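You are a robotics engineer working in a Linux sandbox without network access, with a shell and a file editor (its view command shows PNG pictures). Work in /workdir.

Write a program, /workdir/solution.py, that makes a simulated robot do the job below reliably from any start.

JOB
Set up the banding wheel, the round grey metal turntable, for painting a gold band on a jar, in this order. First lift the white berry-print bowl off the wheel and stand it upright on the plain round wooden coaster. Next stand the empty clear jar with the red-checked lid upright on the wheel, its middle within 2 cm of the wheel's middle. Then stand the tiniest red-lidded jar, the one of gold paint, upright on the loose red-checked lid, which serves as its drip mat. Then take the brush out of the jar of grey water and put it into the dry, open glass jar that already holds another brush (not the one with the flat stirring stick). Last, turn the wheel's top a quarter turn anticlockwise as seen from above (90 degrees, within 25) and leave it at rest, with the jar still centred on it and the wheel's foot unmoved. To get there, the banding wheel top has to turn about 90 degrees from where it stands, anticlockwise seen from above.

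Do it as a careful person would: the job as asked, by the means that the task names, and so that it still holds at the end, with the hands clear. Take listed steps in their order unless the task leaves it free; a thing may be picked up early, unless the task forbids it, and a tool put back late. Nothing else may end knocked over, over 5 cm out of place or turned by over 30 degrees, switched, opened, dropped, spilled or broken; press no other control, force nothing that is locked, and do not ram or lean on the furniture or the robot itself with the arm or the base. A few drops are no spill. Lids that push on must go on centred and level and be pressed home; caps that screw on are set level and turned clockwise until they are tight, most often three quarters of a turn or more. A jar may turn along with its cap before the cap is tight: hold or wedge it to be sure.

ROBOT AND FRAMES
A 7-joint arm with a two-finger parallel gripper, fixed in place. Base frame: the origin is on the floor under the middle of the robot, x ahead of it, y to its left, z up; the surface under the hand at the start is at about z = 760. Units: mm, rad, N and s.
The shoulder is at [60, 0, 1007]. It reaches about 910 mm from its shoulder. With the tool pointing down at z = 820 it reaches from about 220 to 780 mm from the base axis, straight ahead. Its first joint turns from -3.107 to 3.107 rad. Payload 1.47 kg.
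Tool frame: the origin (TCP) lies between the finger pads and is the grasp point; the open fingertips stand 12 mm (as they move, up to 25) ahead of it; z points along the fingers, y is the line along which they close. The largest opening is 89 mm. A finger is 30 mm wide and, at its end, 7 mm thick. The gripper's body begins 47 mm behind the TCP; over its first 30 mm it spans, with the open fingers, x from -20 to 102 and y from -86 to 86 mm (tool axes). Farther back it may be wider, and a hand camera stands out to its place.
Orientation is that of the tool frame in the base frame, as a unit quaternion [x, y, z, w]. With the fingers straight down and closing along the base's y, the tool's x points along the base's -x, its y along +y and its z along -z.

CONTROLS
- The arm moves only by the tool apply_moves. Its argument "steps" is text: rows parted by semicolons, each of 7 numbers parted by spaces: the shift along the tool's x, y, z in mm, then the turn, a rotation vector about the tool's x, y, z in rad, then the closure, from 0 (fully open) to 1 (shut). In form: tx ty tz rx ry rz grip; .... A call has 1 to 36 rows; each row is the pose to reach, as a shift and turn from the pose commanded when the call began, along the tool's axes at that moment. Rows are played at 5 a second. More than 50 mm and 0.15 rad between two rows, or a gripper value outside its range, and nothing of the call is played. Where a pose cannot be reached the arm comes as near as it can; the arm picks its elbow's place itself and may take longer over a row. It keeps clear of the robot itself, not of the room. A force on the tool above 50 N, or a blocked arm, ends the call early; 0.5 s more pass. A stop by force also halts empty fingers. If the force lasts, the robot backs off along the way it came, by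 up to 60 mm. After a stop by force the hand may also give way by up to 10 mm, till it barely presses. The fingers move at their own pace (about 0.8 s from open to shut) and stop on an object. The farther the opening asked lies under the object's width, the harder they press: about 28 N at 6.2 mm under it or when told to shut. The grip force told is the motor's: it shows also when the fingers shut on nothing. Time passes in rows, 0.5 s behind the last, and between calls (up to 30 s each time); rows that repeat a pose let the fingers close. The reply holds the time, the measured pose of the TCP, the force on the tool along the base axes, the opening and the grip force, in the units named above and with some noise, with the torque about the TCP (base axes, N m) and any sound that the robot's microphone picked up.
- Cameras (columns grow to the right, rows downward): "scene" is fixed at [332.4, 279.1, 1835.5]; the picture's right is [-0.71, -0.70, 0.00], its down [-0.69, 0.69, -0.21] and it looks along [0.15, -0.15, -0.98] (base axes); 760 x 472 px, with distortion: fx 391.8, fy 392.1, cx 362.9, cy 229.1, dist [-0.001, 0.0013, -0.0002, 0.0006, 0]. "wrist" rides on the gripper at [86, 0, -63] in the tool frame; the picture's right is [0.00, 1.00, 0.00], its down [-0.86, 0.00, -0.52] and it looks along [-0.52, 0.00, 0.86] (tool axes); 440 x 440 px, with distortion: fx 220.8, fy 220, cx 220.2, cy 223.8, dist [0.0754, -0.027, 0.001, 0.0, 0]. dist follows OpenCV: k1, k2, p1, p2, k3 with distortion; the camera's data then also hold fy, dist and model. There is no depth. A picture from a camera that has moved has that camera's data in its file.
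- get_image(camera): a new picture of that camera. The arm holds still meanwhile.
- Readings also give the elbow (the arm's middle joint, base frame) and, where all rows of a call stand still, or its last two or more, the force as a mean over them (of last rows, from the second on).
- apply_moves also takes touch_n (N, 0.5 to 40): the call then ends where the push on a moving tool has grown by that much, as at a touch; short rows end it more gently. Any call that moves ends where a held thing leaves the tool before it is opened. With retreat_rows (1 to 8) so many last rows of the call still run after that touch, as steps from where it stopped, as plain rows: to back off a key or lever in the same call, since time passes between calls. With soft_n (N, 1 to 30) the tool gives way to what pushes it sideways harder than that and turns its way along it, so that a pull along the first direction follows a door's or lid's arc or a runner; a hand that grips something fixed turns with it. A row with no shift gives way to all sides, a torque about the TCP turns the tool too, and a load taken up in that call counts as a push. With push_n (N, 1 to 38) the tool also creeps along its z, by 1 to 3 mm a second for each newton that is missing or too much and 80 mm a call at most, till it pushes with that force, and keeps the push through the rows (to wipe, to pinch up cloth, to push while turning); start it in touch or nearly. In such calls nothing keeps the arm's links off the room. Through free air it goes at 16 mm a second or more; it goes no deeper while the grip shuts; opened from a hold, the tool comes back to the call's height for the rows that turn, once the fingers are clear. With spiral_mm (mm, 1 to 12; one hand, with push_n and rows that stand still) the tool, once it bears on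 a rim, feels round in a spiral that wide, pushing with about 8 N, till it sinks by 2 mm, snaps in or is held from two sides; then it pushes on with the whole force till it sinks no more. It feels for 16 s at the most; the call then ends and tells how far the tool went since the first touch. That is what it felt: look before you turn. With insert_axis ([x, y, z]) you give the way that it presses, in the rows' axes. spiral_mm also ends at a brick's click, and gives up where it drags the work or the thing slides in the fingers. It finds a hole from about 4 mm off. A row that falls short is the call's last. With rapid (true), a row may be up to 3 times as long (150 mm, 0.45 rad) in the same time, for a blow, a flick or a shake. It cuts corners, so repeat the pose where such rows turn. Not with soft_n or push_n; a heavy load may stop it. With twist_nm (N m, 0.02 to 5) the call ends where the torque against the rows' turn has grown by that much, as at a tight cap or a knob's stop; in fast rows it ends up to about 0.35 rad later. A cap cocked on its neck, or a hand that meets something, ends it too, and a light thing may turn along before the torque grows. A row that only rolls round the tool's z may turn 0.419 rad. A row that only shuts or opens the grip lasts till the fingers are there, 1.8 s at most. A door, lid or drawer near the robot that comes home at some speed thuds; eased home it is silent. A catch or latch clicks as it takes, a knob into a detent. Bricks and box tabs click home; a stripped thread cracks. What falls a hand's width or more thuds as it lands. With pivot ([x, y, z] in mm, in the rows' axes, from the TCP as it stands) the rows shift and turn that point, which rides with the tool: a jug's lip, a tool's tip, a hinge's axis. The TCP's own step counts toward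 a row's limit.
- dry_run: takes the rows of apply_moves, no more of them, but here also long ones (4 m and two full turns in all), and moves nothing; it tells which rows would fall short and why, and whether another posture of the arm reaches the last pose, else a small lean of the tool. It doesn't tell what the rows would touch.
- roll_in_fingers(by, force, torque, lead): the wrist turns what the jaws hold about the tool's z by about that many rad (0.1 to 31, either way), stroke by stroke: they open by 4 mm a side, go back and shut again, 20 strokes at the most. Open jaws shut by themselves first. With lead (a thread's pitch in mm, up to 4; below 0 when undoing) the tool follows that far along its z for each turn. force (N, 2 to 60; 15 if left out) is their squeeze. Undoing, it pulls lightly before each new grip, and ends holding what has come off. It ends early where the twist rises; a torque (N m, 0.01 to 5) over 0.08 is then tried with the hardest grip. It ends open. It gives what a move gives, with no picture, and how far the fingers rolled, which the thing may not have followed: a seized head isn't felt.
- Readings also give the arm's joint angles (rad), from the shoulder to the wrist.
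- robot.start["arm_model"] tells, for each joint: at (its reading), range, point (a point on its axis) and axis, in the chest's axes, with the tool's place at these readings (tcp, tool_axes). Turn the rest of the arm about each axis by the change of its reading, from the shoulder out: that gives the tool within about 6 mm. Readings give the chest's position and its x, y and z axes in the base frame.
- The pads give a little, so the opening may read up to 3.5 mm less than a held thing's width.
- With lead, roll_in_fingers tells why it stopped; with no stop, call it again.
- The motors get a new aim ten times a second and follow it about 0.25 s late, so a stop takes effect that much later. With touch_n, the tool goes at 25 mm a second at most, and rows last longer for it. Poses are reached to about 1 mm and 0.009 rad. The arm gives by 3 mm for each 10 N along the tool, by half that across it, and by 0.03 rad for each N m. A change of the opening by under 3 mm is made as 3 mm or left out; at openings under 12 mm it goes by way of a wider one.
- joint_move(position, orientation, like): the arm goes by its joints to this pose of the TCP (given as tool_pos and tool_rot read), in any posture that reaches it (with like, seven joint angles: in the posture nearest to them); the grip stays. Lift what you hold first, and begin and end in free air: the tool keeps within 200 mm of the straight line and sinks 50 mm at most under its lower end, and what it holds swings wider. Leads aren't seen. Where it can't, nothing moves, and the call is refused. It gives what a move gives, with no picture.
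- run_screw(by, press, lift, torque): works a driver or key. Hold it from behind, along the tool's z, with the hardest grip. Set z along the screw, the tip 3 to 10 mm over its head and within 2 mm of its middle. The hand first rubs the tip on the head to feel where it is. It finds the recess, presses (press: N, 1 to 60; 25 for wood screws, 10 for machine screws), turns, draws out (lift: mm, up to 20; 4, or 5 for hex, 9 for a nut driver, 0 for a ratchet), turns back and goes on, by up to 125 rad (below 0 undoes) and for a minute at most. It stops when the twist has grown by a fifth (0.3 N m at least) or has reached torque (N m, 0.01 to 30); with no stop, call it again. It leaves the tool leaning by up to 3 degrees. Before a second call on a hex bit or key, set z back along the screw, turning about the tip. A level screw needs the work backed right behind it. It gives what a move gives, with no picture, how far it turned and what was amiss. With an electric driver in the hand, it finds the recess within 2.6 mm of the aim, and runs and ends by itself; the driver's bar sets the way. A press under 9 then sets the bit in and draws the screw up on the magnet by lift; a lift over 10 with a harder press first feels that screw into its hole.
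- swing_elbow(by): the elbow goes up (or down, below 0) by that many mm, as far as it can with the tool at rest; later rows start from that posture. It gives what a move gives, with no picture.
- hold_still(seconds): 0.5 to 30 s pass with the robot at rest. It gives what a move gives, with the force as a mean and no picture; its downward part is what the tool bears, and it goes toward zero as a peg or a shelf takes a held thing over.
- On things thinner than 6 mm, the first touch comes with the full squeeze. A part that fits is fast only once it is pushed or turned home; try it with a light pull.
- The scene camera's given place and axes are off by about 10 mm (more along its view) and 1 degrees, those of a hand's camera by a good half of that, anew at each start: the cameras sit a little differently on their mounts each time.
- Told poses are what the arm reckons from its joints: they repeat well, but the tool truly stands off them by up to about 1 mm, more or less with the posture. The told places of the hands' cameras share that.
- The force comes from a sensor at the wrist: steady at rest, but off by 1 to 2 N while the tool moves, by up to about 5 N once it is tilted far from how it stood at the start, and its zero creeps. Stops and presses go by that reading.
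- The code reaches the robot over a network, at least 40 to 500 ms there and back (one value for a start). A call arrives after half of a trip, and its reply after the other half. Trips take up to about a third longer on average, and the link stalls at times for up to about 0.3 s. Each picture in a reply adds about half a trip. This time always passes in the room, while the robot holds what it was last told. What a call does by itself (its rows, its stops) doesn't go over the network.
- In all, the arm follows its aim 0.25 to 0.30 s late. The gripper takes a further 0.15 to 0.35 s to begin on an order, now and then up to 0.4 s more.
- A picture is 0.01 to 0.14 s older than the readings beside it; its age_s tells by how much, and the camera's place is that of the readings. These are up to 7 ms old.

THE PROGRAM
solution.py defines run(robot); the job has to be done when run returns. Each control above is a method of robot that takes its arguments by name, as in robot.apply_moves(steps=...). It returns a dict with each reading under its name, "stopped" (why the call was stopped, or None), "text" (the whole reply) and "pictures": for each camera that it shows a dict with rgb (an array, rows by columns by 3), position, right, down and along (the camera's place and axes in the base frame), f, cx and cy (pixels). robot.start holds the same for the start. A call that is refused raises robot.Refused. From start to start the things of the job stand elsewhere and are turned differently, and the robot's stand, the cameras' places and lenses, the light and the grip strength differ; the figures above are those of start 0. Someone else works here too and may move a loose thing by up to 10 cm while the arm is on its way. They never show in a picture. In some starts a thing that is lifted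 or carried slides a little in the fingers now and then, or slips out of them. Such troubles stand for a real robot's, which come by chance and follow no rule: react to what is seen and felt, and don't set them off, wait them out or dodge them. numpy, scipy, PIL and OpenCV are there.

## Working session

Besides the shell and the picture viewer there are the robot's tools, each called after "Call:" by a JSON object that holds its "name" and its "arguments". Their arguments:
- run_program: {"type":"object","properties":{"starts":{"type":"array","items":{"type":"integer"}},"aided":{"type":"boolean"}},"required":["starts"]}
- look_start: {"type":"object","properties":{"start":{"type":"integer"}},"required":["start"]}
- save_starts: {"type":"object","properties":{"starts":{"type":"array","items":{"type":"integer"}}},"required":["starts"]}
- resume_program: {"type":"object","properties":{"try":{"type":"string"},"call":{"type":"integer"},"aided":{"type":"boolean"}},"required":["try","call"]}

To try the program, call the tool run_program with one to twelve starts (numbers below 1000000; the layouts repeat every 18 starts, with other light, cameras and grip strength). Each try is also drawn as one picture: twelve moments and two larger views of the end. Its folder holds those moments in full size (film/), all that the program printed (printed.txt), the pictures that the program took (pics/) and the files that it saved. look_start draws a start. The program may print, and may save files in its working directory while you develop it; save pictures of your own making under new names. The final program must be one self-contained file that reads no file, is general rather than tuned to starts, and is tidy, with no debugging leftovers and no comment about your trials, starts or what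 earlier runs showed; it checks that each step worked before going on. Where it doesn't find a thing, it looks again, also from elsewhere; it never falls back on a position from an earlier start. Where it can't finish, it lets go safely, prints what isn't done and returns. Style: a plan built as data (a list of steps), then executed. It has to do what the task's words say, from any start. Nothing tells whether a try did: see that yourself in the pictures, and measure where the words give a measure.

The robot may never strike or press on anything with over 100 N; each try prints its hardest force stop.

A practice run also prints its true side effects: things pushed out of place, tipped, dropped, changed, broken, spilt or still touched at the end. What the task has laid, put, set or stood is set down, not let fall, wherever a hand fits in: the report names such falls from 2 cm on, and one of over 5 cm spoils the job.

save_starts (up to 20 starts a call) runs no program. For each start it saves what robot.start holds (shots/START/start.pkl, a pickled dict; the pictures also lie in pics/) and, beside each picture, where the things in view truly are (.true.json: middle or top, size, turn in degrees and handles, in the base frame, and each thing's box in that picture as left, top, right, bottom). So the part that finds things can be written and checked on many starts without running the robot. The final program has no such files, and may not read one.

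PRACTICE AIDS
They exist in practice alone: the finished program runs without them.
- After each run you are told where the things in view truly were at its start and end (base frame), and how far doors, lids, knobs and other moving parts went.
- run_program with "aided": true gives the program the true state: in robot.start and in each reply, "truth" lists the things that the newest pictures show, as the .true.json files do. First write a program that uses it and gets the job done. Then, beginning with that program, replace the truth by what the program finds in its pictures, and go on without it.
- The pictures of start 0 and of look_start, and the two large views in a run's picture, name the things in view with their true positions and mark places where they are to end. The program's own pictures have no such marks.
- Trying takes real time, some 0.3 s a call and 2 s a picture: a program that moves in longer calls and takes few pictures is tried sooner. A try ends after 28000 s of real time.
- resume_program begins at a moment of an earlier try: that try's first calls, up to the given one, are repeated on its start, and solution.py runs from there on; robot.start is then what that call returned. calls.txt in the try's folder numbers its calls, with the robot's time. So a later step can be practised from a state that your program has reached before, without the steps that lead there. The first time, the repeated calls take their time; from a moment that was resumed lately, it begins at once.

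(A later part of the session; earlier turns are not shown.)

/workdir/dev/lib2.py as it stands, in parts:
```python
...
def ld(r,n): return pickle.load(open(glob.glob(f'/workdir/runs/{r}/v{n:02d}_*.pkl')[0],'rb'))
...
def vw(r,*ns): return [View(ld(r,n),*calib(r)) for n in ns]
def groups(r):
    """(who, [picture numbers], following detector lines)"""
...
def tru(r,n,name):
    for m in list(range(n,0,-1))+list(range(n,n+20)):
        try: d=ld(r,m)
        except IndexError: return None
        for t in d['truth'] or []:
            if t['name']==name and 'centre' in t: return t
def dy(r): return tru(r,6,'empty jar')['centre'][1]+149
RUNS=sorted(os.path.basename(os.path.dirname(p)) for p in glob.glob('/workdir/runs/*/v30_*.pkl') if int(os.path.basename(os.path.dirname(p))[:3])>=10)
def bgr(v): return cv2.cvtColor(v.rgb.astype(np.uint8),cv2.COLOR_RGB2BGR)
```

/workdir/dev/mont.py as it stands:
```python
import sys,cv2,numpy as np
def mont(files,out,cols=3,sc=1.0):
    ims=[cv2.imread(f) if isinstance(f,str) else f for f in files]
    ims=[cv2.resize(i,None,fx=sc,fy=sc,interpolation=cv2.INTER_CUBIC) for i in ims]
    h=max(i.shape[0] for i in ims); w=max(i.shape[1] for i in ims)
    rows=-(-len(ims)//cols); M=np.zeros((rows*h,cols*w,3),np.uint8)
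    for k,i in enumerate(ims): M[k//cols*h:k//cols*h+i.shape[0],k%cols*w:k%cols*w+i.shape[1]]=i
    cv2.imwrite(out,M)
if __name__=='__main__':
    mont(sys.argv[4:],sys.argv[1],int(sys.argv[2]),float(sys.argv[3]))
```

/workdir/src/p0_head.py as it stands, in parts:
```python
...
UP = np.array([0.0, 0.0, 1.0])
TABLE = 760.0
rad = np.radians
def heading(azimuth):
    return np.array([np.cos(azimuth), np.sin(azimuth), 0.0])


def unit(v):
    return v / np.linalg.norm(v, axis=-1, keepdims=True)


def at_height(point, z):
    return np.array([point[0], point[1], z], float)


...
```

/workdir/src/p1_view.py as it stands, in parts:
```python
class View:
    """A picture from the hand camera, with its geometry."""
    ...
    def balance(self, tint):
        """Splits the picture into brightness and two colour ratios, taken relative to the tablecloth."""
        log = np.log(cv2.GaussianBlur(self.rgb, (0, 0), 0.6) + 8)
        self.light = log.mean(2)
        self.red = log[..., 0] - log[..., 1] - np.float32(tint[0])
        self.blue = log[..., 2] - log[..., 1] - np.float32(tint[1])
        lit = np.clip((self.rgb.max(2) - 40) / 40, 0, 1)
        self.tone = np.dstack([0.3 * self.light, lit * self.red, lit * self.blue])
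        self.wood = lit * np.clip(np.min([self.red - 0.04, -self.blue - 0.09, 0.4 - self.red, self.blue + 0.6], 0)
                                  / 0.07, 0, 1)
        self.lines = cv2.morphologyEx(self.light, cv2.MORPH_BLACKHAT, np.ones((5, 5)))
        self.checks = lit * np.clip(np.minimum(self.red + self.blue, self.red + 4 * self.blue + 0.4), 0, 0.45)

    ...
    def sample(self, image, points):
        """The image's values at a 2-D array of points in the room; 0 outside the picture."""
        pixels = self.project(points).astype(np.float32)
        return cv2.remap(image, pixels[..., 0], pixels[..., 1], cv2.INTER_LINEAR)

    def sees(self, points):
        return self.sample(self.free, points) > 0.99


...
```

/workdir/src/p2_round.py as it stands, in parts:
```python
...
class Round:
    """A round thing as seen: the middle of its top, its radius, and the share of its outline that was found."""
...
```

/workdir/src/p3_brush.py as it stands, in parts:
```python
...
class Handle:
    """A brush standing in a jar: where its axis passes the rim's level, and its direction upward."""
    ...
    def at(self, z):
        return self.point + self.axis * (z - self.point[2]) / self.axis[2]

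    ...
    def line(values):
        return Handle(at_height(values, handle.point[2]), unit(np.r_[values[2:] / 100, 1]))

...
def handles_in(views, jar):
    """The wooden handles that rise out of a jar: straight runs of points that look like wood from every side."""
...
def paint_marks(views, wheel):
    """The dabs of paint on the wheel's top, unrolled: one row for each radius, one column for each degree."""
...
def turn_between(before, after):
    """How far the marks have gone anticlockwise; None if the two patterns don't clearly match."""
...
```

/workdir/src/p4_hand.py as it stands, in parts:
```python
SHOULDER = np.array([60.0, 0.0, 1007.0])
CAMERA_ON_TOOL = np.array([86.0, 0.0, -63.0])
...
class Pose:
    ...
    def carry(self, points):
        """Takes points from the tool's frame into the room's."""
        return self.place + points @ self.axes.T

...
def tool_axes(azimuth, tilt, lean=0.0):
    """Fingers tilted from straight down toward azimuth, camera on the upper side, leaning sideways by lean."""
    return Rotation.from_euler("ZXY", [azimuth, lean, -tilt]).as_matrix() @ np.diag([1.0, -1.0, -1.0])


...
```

View /tmp/m.png

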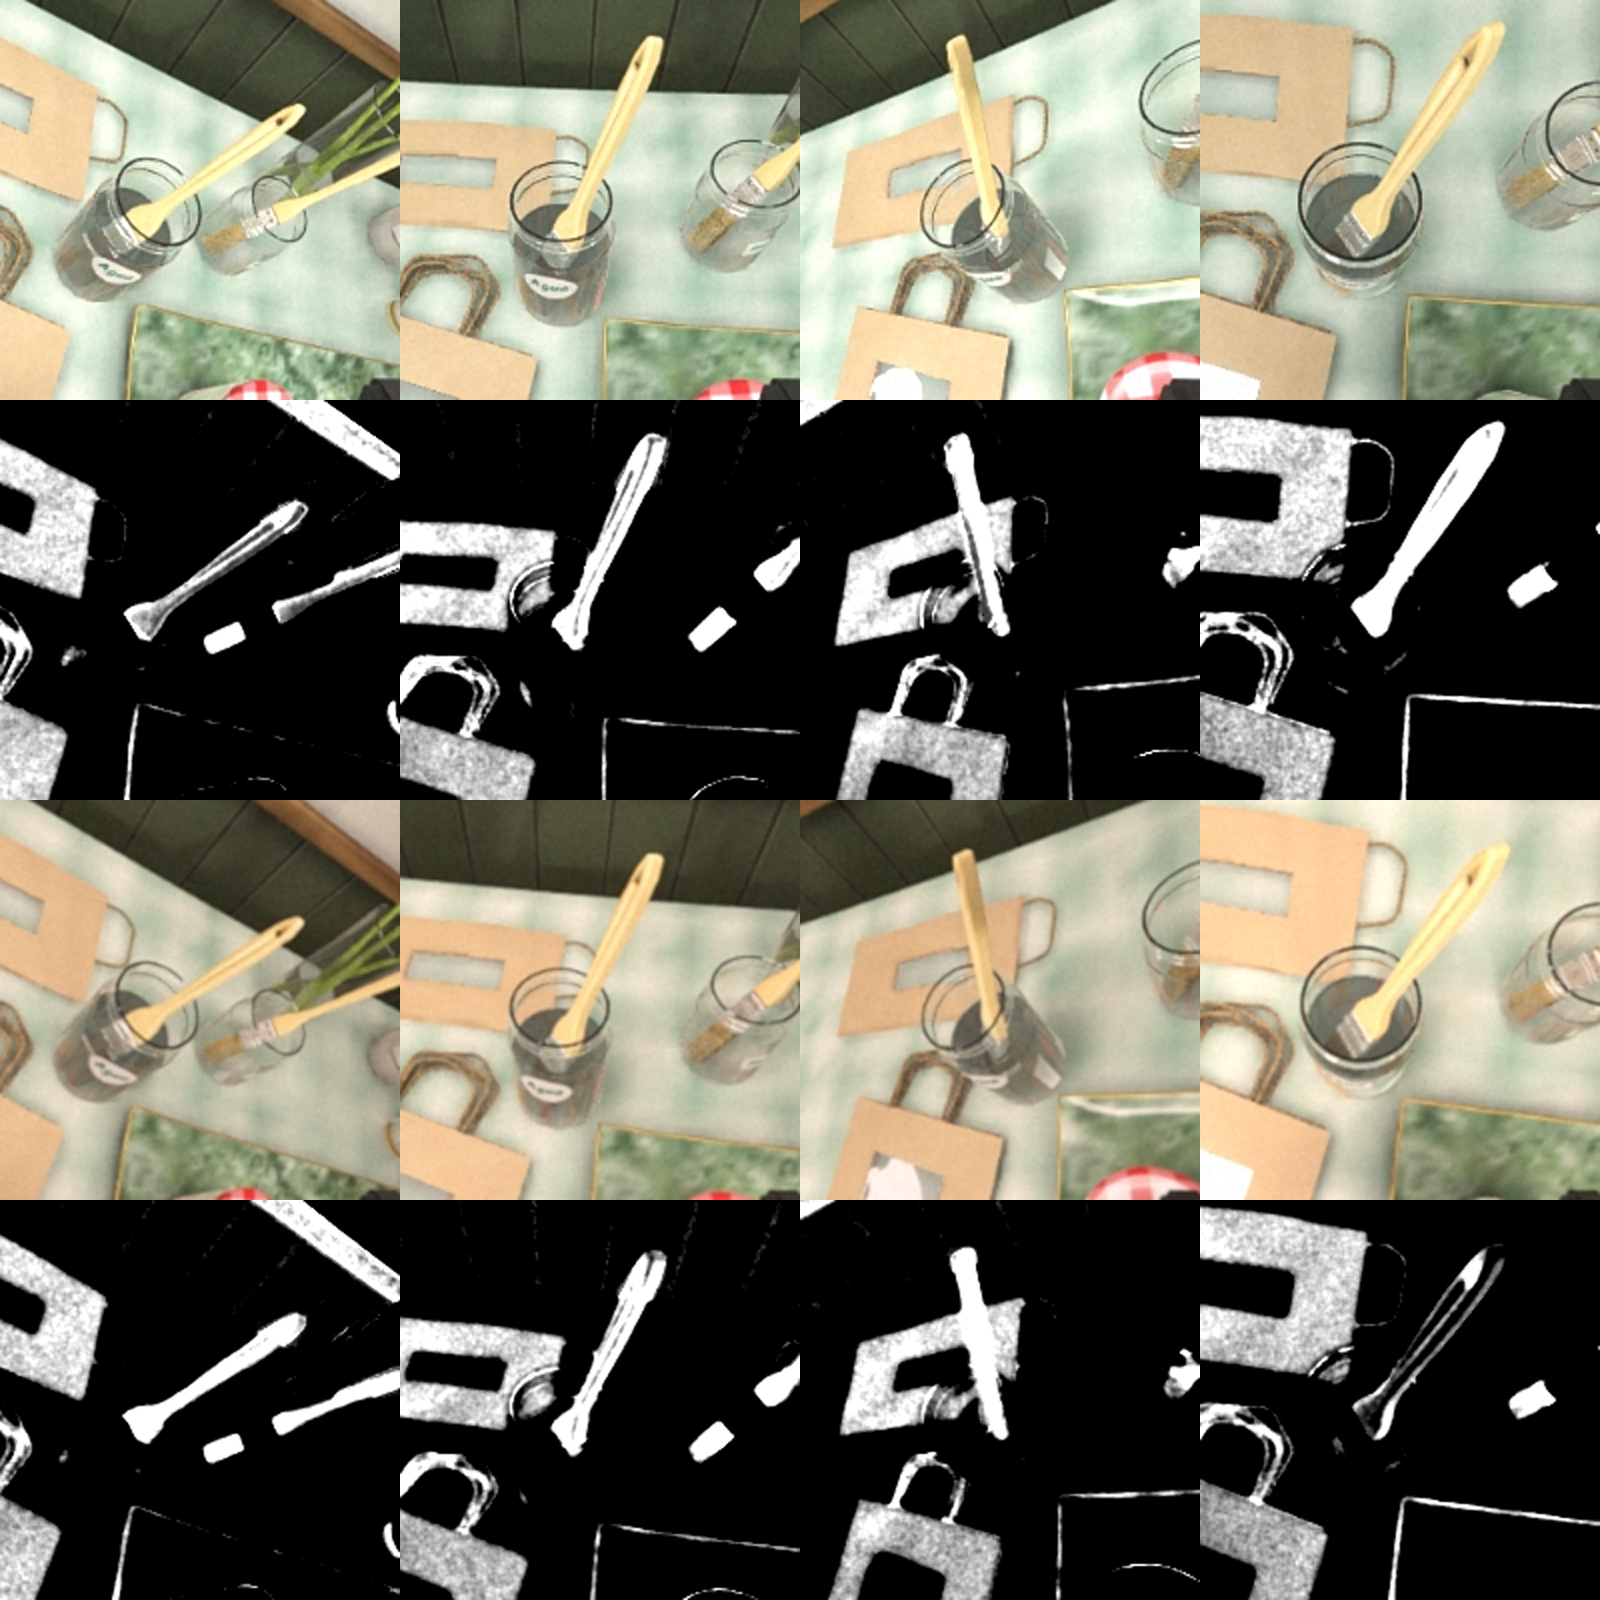

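```bash
cd /workdir && cat > dev/t_wood.py <<'EOF'
import sys; sys.path.insert(0,'dev')
from lib2 import *
def axis_of(t):
    a=rad(t['tilt']); return np.array(t['centre']),heading(rad(t['yaw']))*np.cos(a)+UP*np.sin(a)
S={'handle':[],'bag':[],'all':[]}
for r in RUNS:
    for nm,key in (('25 mm flat brush','water jar'),('20 mm flat brush','brush jar')):
        g=[x for x in groups(r) if any('find_rounds '+key in l for l in x[2]) and 'inspect' in x[0]]
        if not g: continue
        vs=vw(r,*g[0][1]); c,d=axis_of(tru(r,g[0][1][0],nm))
        for v in vs:
            sp=c+np.arange(0,80,2.)[:,None]*d; n=unit(np.cross(d,c-v.place))
            P=sp[:,None]+n*np.array([-2,0,2.])[:,None]
            F=lambda P:np.c_[v.sample(v.red,P).ravel(),v.sample(v.blue,P).ravel(),v.sample(v.rgb[...,0].copy(),P).ravel()]
            S['handle'].append(F(P))
            if key=='water jar':
                P=np.array([[[x,y+dy(r),765.] for x in (880,890,900,1000)] for y in (110,120,130,140)]); S['bag'].append(F(P))
            S['all'].append(np.c_[v.red[60:300:5,100:340:5].ravel(),v.blue[60:300:5,100:340:5].ravel(),v.rgb[60:300:5,100:340:5].max(2).ravel()])
im=np.full((900,900,3),255,np.uint8)
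for k,col in (('all',(200,200,200)),('bag',(255,0,0)),('handle',(0,0,255))):
    X=np.concatenate(S[k]); X=X[X[:,2]>70]
    for x,y,R in X[::(3 if k=='all' else 1)]:
        cv2.circle(im,(int(450+x*1000),int(100-y*1000)),1,(0,160,0) if k=='handle' and R>245 else col,-1)
for t in np.arange(-.8,.5,.1):
    cv2.line(im,(int(450+t*1000),0),(int(450+t*1000),900),(0,0,0),1+(abs(t)<.01)); cv2.line(im,(0,int(100-t*1000)),(900,int(100-t*1000)),(0,0,0),1+(abs(t)<.01))
cv2.imwrite('/tmp/m.png',im)
EOF
python3 dev/t_wood.py
```

```text
(no output)
```

View /tmp/m.png

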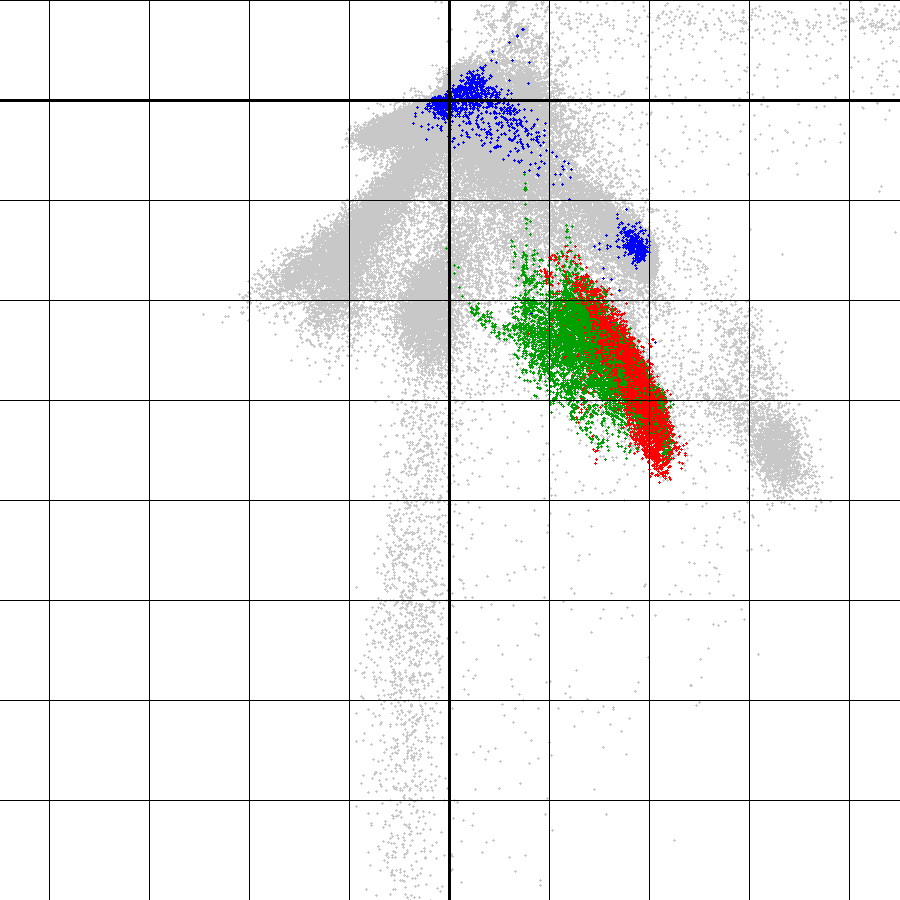

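```bash
cd /workdir && python3 - <<'EOF'
s=open('src/p1_view.py').read()
a=s.index('        self.wood = lit'); b=s.index('        self.lines =')
s=s[:a]+'''        red = np.where(self.rgb[..., 0] > 243, np.maximum(self.red, 0.11), self.red)
        margins = [red - 0.02, 0.3 - red, -self.blue - 0.085, -self.blue - red + 0.045, self.blue + 0.55]
        self.wood = lit * np.clip(np.min(margins, 0) / 0.07, 0, 1)
'''+s[b:]
open('src/p1_view.py','w').write(s)
EOF
cat > dev/t_hand2.py <<'EOF'
import sys; sys.path.insert(0,'dev')
from lib2 import *
def axis_of(t):
    a=rad(t['tilt']); return np.array(t['centre']),heading(rad(t['yaw']))*np.cos(a)+UP*np.sin(a)
E=[]
for r in RUNS:
    line=r
    for g in groups(r):
        if 'inspect' not in g[0] or not any(l.startswith('handles_in') for l in g[2]): continue
        m=re.match(r'find_rounds (\w+ jar) \[\(\[(.*?)\] r(\S+)',g[2][0]); jar=Round(np.array(m[2].split(),float),float(m[3]))
        vs=vw(r,*g[1]); hs=handles_in(vs,jar)
        if m[1]=='water jar':
            c,d=axis_of(tru(r,g[1][0],'25 mm flat brush')); T=Handle(c,d); off=(jar.top-[845,43+dy(r),886])*[1,1,0]
            for h in hs:
                e=np.r_[(h.at(766)-T.at(766)-off)[:2],(h.at(934)-T.at(934)-off)[:2]]; E.append(e)
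                line+=f' | W tip{e[:2].round(1)} grip{e[2:].round(1)} {list(map(int,h.n))}'
            if not hs: line+=' | W none'
        else: line+=f' | B {[int(h.n[-2]) for h in hs]}'
        if 'brush_moved' in g[0]:
            line+=f' w{len(handles_in(vs,Round(np.array([845,42+dy(r),886.]),32.6)))}'
    print(line)
E=np.array(E); print(E.mean(0),E.std(0),abs(E-E.mean(0)).max(0))
EOF
python3 dev/t_hand2.py
```

```text
010_start0 | B [28] | W tip[1.3 0.1] grip[-0.2  0.7] [26, 27, 27, 27] | B [27, 28] w0
011_start28 | B [27] | W tip[ 1.5 -0.1] grip[0.1 0.9] [26, 27, 27, 27] | B [27, 18] w0
011_start29 | B [27] | W tip[ 1.5 -0.1] grip[-0.1  0.7] [27, 27, 27, 27] | B [25, 17] w0
011_start30 | B [28] | W tip[0.6 0.4] grip[0.2 0.7] [25, 26, 26, 27] | B [23, 28] w0
011_start33 | B [27] | W tip[2.2 0.1] grip[0.1 0.3] [15, 23, 27, 27] | B [25, 16] w0
011_start34 | B [25] | W tip[ 1.1 -0.1] grip[-0.1  0.7] [26, 27, 27, 27] | B [27, 27] w0
011_start35 | B [28] | W tip[0.1 0.8] grip[0.3 0.5] [20, 22, 25, 26] | B [25, 15] w0
011_start37 | B [27] | W tip[0.1 0.7] grip[0.1 0.8] [27, 27, 27, 27] | B [16, 23] w0
016_start20 | B [28] | W tip[0.2 0.3] grip[-0.2  0.8] [26, 27, 27, 27] | B [17, 28] w0
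016_start29 | B [28] | W tip[1.6 0. ] grip[-0.1  0.8] [26, 27, 27, 27] | B [24, 15] w0
016_start31 | B [28] | W tip[ 1.2 -0.4] grip[-0.3  0.8] [26, 26, 27, 27] | B [26, 17] w0
016_start32 | B [28] | W tip[ 1.6 -1. ] grip[0.2 0.7] [25, 26, 27, 27] | B [19, 16] w0
016_start38 | B [25] | W tip[1.1 0.3] grip[0.1 0.5] [26, 26, 26, 27] | B [24, 27] w0
016_start39 | B [26] | W tip[0.7 0.2] grip[0.2 0.5] [25, 26, 26, 27] | B [18, 25] w0
016_start40 | B [28] | W tip[ 1.6 -1.2] grip[0.6 0.4] [26, 26, 26, 28] | B [24, 17] w0
016_start41 | B [26] | W tip[0.7 0.3] grip[-0.3  0.7] [27, 27, 27, 27] | B [26, 18] w0
016_start42 | B [28] | W tip[0.3 0.5] grip[0.1 0.9] [26, 26, 26, 27]
016_start43 | B [28] | W tip[0.6 0.7] grip[0.1 0.8] [25, 26, 27, 27] | B [25, 14] w0
016_start44 | B [28] | W tip[ 1.1 -0. ] grip[0.3 0.7] [26, 27, 27, 27] | B [26, 17] w0
016_start45 | B [26] | W tip[0.1 0.1] grip[-0.1  0.7] [25, 26, 26, 27] | B [25] w1 | B [27] | W tip[ 2.8 -1.2] grip[0.1 0.8] [25, 25, 26, 27] | B [19, 16] w0
[1.03 0.03 0.05 0.68] [0.71 0.56 0.21 0.15] [1.74 1.19 0.58 0.33]
```

```bash
cd /workdir && grep -h -A8 calibrate runs/01[016]*/log.txt | grep 'find_rounds' | python3 -c "
import sys,re,collections
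D=collections.defaultdict(list)
for l in sys.stdin:
    k=re.match(r'\s*find_rounds (.*?) \[',l)[1]; s=re.findall(r's(\d\.\d+)',l); D[k].append(s[0] if s else '--')
for k,v in D.items(): print(k,' '.join(v))
"; python3 - <<'EOF'
import sys; sys.path.insert(0,'/workdir/dev')
from lib2 import *
mont([bgr(v) for v in vw('016_start32',1,2,3,4,5,6)],'/tmp/m.png',3,1.1)
EOF
```

```text
bowl 0.56 0.46 0.54 0.56 0.53 0.53 0.49 0.47 0.62 0.52 0.47 0.35 0.49 0.52 0.47 0.53 0.47 0.49 0.50 0.45
wheel 0.49 0.38 0.40 0.51 0.35 0.39 0.38 0.36 0.42 0.38 0.33 0.48 0.35 0.35 0.38 0.36 0.41 0.44 0.38 0.41
coaster 1.00 0.90 1.00 0.82 0.83 0.97 1.00 0.87 0.88 1.00 1.00 1.00 0.83 1.00 1.00 1.00 0.81 1.00 0.72 1.00
loose lid 0.96 0.99 0.97 0.99 0.99 0.97 0.98 0.99 0.99 0.96 0.97 0.97 1.00 0.98 0.94 0.99 0.99 0.99 0.98 0.99
empty jar 0.97 0.91 0.97 0.94 0.97 0.93 0.96 0.97 0.97 0.97 0.95 0.92 0.98 0.97 0.92 0.95 0.95 0.95 0.95 0.94
paint jar 0.99 0.96 0.99 0.99 0.99 0.96 0.91 0.99 0.99 1.00 0.99 0.97 0.98 0.98 0.88 0.98 0.98 0.99 0.97 0.98
water jar 0.89 0.89 0.90 0.90 0.90 0.92 0.91 0.90 0.91 0.90 0.89 0.84 0.90 0.89 0.91 0.90 0.89 0.89 0.89 0.83
brush jar 0.84 0.86 0.85 0.85 0.84 0.83 0.85 0.84 0.85 0.84 0.86 0.85 0.83 0.86 0.85 0.84 0.85 0.84 0.85 0.83
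```

View /tmp/m.png

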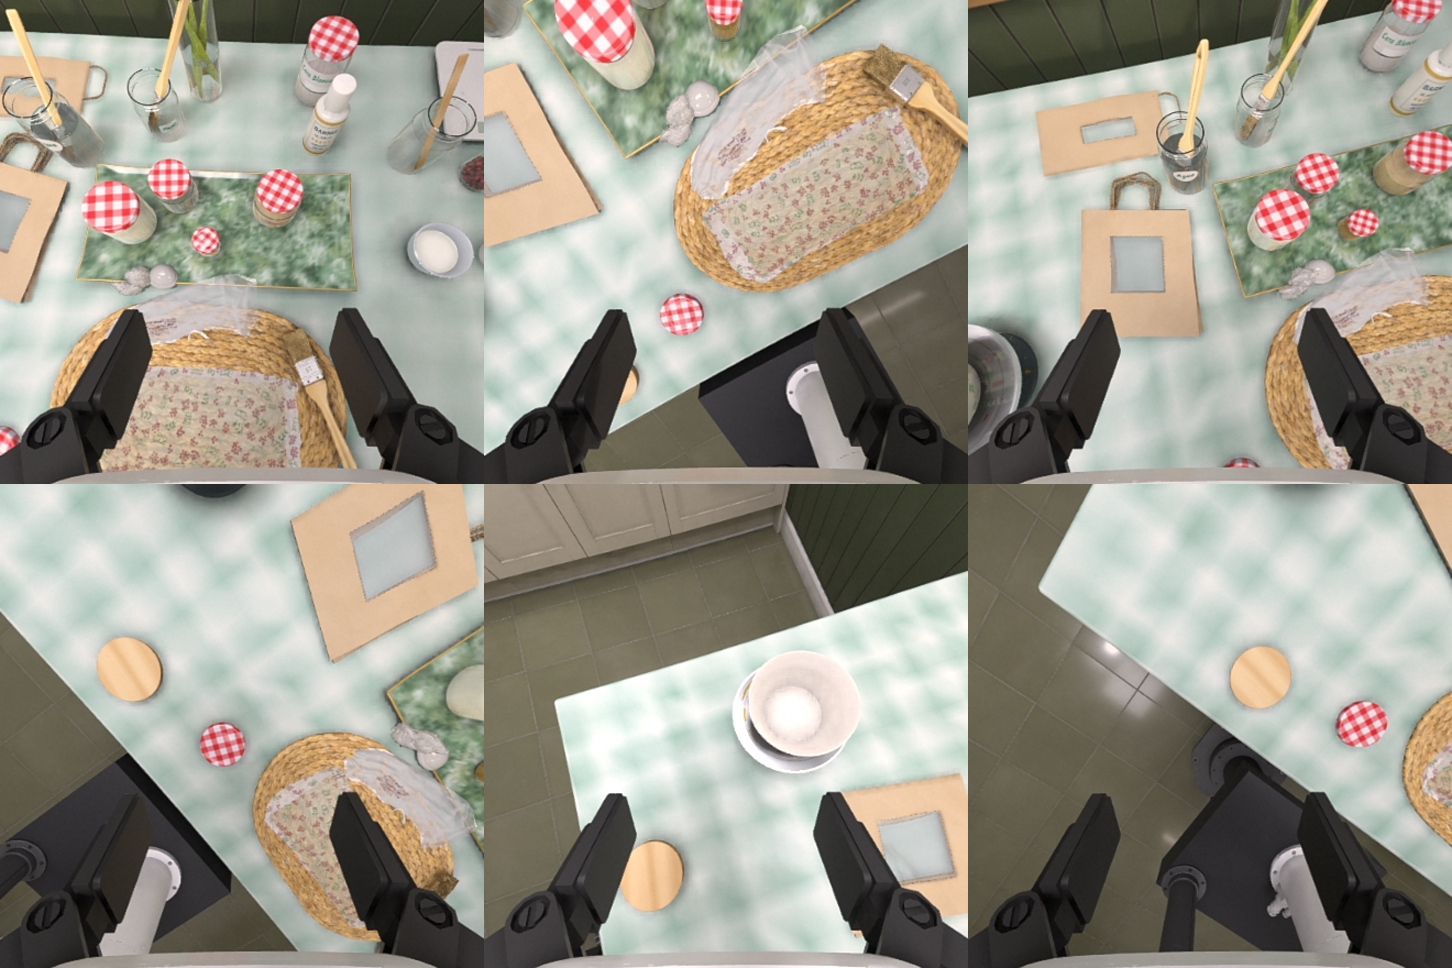

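```bash
cd /workdir && cat > dev/t_cover.py <<'EOF'
import sys; sys.path.insert(0,'/workdir/dev')
from lib2 import *
exec(open('/workdir/src/p4_hand.py').read())
d=ld('016_start32',1); v0=View(d,np.zeros(6),np.zeros(2))
R0=Rotation.from_quat(d['tool_rot']).as_matrix(); CR=R0.T@v0.told_axes
import copy
def mk(p):
    v=copy.copy(v0); v.place=p.carry(CAMERA_ON_TOOL); v.axes=p.axes@CR; return v
def poses(spec):
    out=[]
    for az,reach,height,tilt,tw in spec:
        axes=tool_axes(az+tw,rad(tilt)); cam=at_height(SHOULDER,TABLE+height)+reach*heading(az); out.append(Pose(cam-axes@CAMERA_ON_TOOL,axes))
    return out
def cover(spec):
    vs=[mk(p) for p in poses(spec)]
    for z,rr in ((772,48),(890,73)):
        print('z',z)
        for x in range(1000,199,-100):
            row=''
            for y in range(700,-601,-100):
                ring=np.array([[[x,y,z]+rr*heading(a) for a in np.arange(0,6.28,.3)]])
                row+=' %d'%sum(v.sees(ring).mean()>.8 for v in vs)
            print('%5d'%x,row)
if __name__=='__main__':
    spec=[(az,*((560,420,43) if k%2==0 else (470,410,28)),0.4 if k%4 in (0,3) else -0.4) for k,az in enumerate(np.linspace(-0.45,1.1,8))]
    cover(spec)
    spec=[(az,*((470,410,28) if k%2==0 else (560,420,43)),0.4 if k%4 in (0,1) else -0.4) for k,az in enumerate(np.linspace(-0.45,1.1,8))]
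    cover(spec)
EOF
python3 dev/t_cover.py
```

```text
z 772
 1000  0 1 2 2 2 2 2 2 2 2 2 2 2 1
  900  1 2 2 2 2 2 3 4 2 2 2 2 2 1
  800  2 2 2 2 2 4 4 5 4 3 2 2 2 1
  700  2 2 2 3 5 5 5 4 4 3 3 2 1 1
  600  3 4 5 5 5 6 4 5 4 4 3 2 2 0
  500  3 4 4 5 5 3 4 4 1 2 3 1 1 0
  400  2 3 4 5 3 3 3 3 2 2 2 1 0 0
  300  2 1 2 4 4 2 2 2 2 0 1 0 0 0
  200  1 1 1 1 2 2 1 0 0 0 1 0 0 0
z 890
 1000  0 0 0 0 0 0 1 1 0 0 0 0 0 0
  900  0 0 0 1 1 0 1 2 2 2 1 1 1 0
  800  0 0 2 2 1 1 1 1 2 2 2 1 1 0
  700  0 2 2 2 2 1 2 3 3 2 2 1 0 0
  600  1 2 2 2 4 3 2 3 3 3 2 1 0 0
  500  1 1 3 3 4 3 2 2 3 2 1 0 0 0
  400  0 1 2 3 2 2 2 2 1 1 0 0 0 0
  300  0 0 1 2 2 1 0 0 0 0 0 0 0 0
  200  0 1 1 1 0 0 0 0 0 0 0 0 0 0
z 772
 1000  1 1 2 1 2 2 2 2 2 2 2 1 0 0
  900  1 2 2 2 3 3 3 2 2 2 2 1 0 0
  800  2 2 2 3 3 5 4 3 3 2 2 1 0 0
  700  2 2 2 4 4 6 5 5 4 4 3 2 1 0
  600  2 2 4 5 5 5 5 5 5 4 2 2 1 0
  500  3 3 4 4 5 5 5 2 3 3 2 1 1 0
  400  3 3 4 4 3 2 4 4 2 2 2 1 1 0
  300  3 3 3 3 2 2 3 2 1 2 1 0 1 0
  200  1 1 2 3 2 1 0 1 1 2 1 0 0 0
z 890
 1000  0 0 0 0 1 0 0 0 0 0 1 0 0 0
  900  0 0 1 0 1 2 2 2 2 2 1 0 0 0
  800  0 1 1 1 1 1 2 2 2 1 1 0 0 0
  700  0 2 2 1 2 2 3 3 2 1 1 0 0 0
  600  2 2 2 1 3 2 3 3 4 3 1 1 0 0
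  500  2 2 2 4 3 2 2 2 2 2 1 1 0 0
  400  1 3 3 3 2 2 2 1 2 1 1 0 0 0
  300  1 1 2 1 1 2 0 0 0 1 0 0 0 0
  200  0 1 0 1 1 0 0 0 0 0 0 0 0 0
```

```bash
cd /workdir && cat > dev/slides.py <<'EOF'
import sys,re,glob,numpy as np
for f in sorted(glob.glob(f'/workdir/runs/{sys.argv[1]}*/log.txt')):
    held=None; out=[]; tcp=None
    for l in open(f):
        m=re.match(r'(\d+) (\S+) t=\S+ \[(.*?)\] w (\S+)',l)
        if m:
            tcp=np.array(eval(m[3])); who=m[2]
            if who.endswith('>grip'): held={}; out.append(held)
            if float(m[4])>75 or 'release' in who or 'fly' in who: held=None
            if 'left the tool' in l: out[-1]['slip']=[0,99]
            continue
        m=re.match(r'\s+T (.*?) \[(.*?)\]',l)
        if m and held is not None and m[1] in('finished berry bowl','empty jar','small paint jar','25 mm flat brush') and not who.endswith('>grip'):
            c=np.array(eval(m[2]))
            if np.linalg.norm(c-tcp)<90: held.setdefault(m[1],[]).append((c-tcp)[2])
    print(f.split('/')[-2],' '.join(f"{k.split()[-2]}:{v[-1]-v[(1 if 'brush' in k else 0)]:.0f}" for h in out for k,v in h.items() if len(v)>1))
EOF
python3 dev/slides.py 01[16]
cat > dev/t_marks.py <<'EOF'
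import sys; sys.path.insert(0,'/workdir/dev')
from lib2 import *
for r in RUNS:
    G=[g for g in groups(r) if 'inspect' in g[0] and g[2] and g[2][0].startswith('find_rounds wheel [(')]
    M=[]
    for g in G:
        m=re.match(r'find_rounds wheel \[\(\[(.*?)\] r(\S+) s(\S+?)\)',g[2][0]); w=Round(np.array(m[1].split(),float),float(m[2]))
        now=[t['now'] for t in ld(r,g[1][0])['truth'] if t['name']=='banding wheel top' and 'now' in t]
        M.append((paint_marks(vw(r,*g[1]),w),now[0] if now else np.nan,m[3]))
    s=r+' '+M[0][2]
    for mk,now,sh in M[1:]:
        a=turn_between(M[0][0],mk); s+=f' | {sh} true {now:.0f} est {np.degrees(a) if a is not None else np.nan:.0f} m{turn_between.last[0]:.2f} r{turn_between.last[1]:.2f}'
    print(s)
EOF
python3 dev/t_marks.py
```

```text
011_start28 berry:1 empty:-1 paint:0 flat:0
011_start29 berry:1 empty:-0 paint:0 flat:1
011_start30 berry:1 empty:-1 paint:0 flat:0
011_start31 
011_start32 
011_start33 berry:-0 empty:0 paint:0 flat:0
011_start34 berry:1 empty:-0 paint:0 flat:0
011_start35 berry:0 empty:-2 paint:0 flat:1
011_start37 berry:0 empty:-0 paint:-0 flat:1
016_start20 berry:-0 empty:-0 paint:0 flat:0
016_start29 berry:0 empty:-0 paint:1 flat:0
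016_start31 berry:0 empty:-1 paint:1 flat:-0
016_start32 berry:0 empty:-0 paint:0 flat:0
016_start38 berry:1 empty:-1 paint:1 flat:1
016_start39 berry:0 empty:0 paint:0 flat:-2
016_start40 berry:1 empty:-0 paint:0 flat:1
016_start41 berry:1 empty:-1 paint:0 flat:1
016_start42 berry:0 empty:-2 paint:0 flat:0
016_start43 berry:1 empty:-1 paint:0 flat:-0
016_start44 berry:0 empty:-1 paint:-0 flat:0
016_start45 berry:1 empty:-0 paint:-0 flat:0
010_start0 0.70 | 0.78 true -1 est 1 m0.90 r0.09 | 0.75 true 91 est 90 m0.71 r0.01
011_start28 0.63 | 0.73 true -1 est 1 m0.82 r0.07 | 0.68 true 92 est 92 m0.73 r0.04
011_start29 0.72 | 0.78 true -1 est 1 m0.76 r0.10
011_start30 0.69 | 0.69 true 1 est 2 m0.79 r0.08
011_start33 0.77 | 0.76 true -0 est 0 m0.94 r0.04 | 0.68 true 93 est 90 m0.55 r0.01
011_start34 0.72 | 0.78 true 0 est 0 m0.95 r0.05 | 0.76 true 92 est 90 m0.62 r0.02
011_start35 0.74 | 0.78 true 1 est 1 m0.93 r0.03 | 0.67 true 93 est 93 m0.82 r0.03
011_start37 0.74 | 0.76 true 2 est 0 m0.94 r0.04 | 0.72 true 94 est 90 m0.58 r0.03
016_start20 0.81 | 0.69 true 0 est -1 m0.78 r0.07 | 0.73 true 91 est 90 m0.72 r0.08
016_start29 0.78 | 0.78 true 1 est 1 m0.94 r0.06 | 0.74 true 94 est 91 m0.62 r0.02
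016_start31 0.75 | 0.74 true 0 est 1 m0.93 r0.03 | 0.72 true 93 est 90 m0.54 r0.03
016_start32 0.72 | 0.72 true 0 est 1 m0.95 r0.07 | 0.74 true 90 est 89 m0.57 r0.05
016_start38 0.70 | 0.60 true -1 est -1 m0.87 r0.04 | 0.66 true 90 est 90 m0.85 r0.05
016_start39 0.74 | 0.77 true -1 est 1 m0.84 r0.12 | 0.75 true 91 est 92 m0.74 r0.03
016_start40 0.76 | 0.78 true 1 est 0 m0.93 r0.04 | 0.77 true 94 est 92 m0.68 r0.03
016_start41 0.77 | 0.73 true -1 est 0 m0.93 r0.02 | 0.72 true 92 est 89 m0.62 r0.02
016_start42 0.75
016_start43 0.72 | 0.78 true -1 est 0 m0.95 r0.02 | 0.60 true 92 est 92 m0.87 r0.01
016_start44 0.69 | 0.67 true -2 est 1 m0.89 r0.01 | 0.67 true 88 est 91 m0.86 r0.03
016_start45 0.70 | 0.72 true -1 est 2 m0.79 r0.03 | 0.67 true 90 est 92 m0.79 r0.05
```

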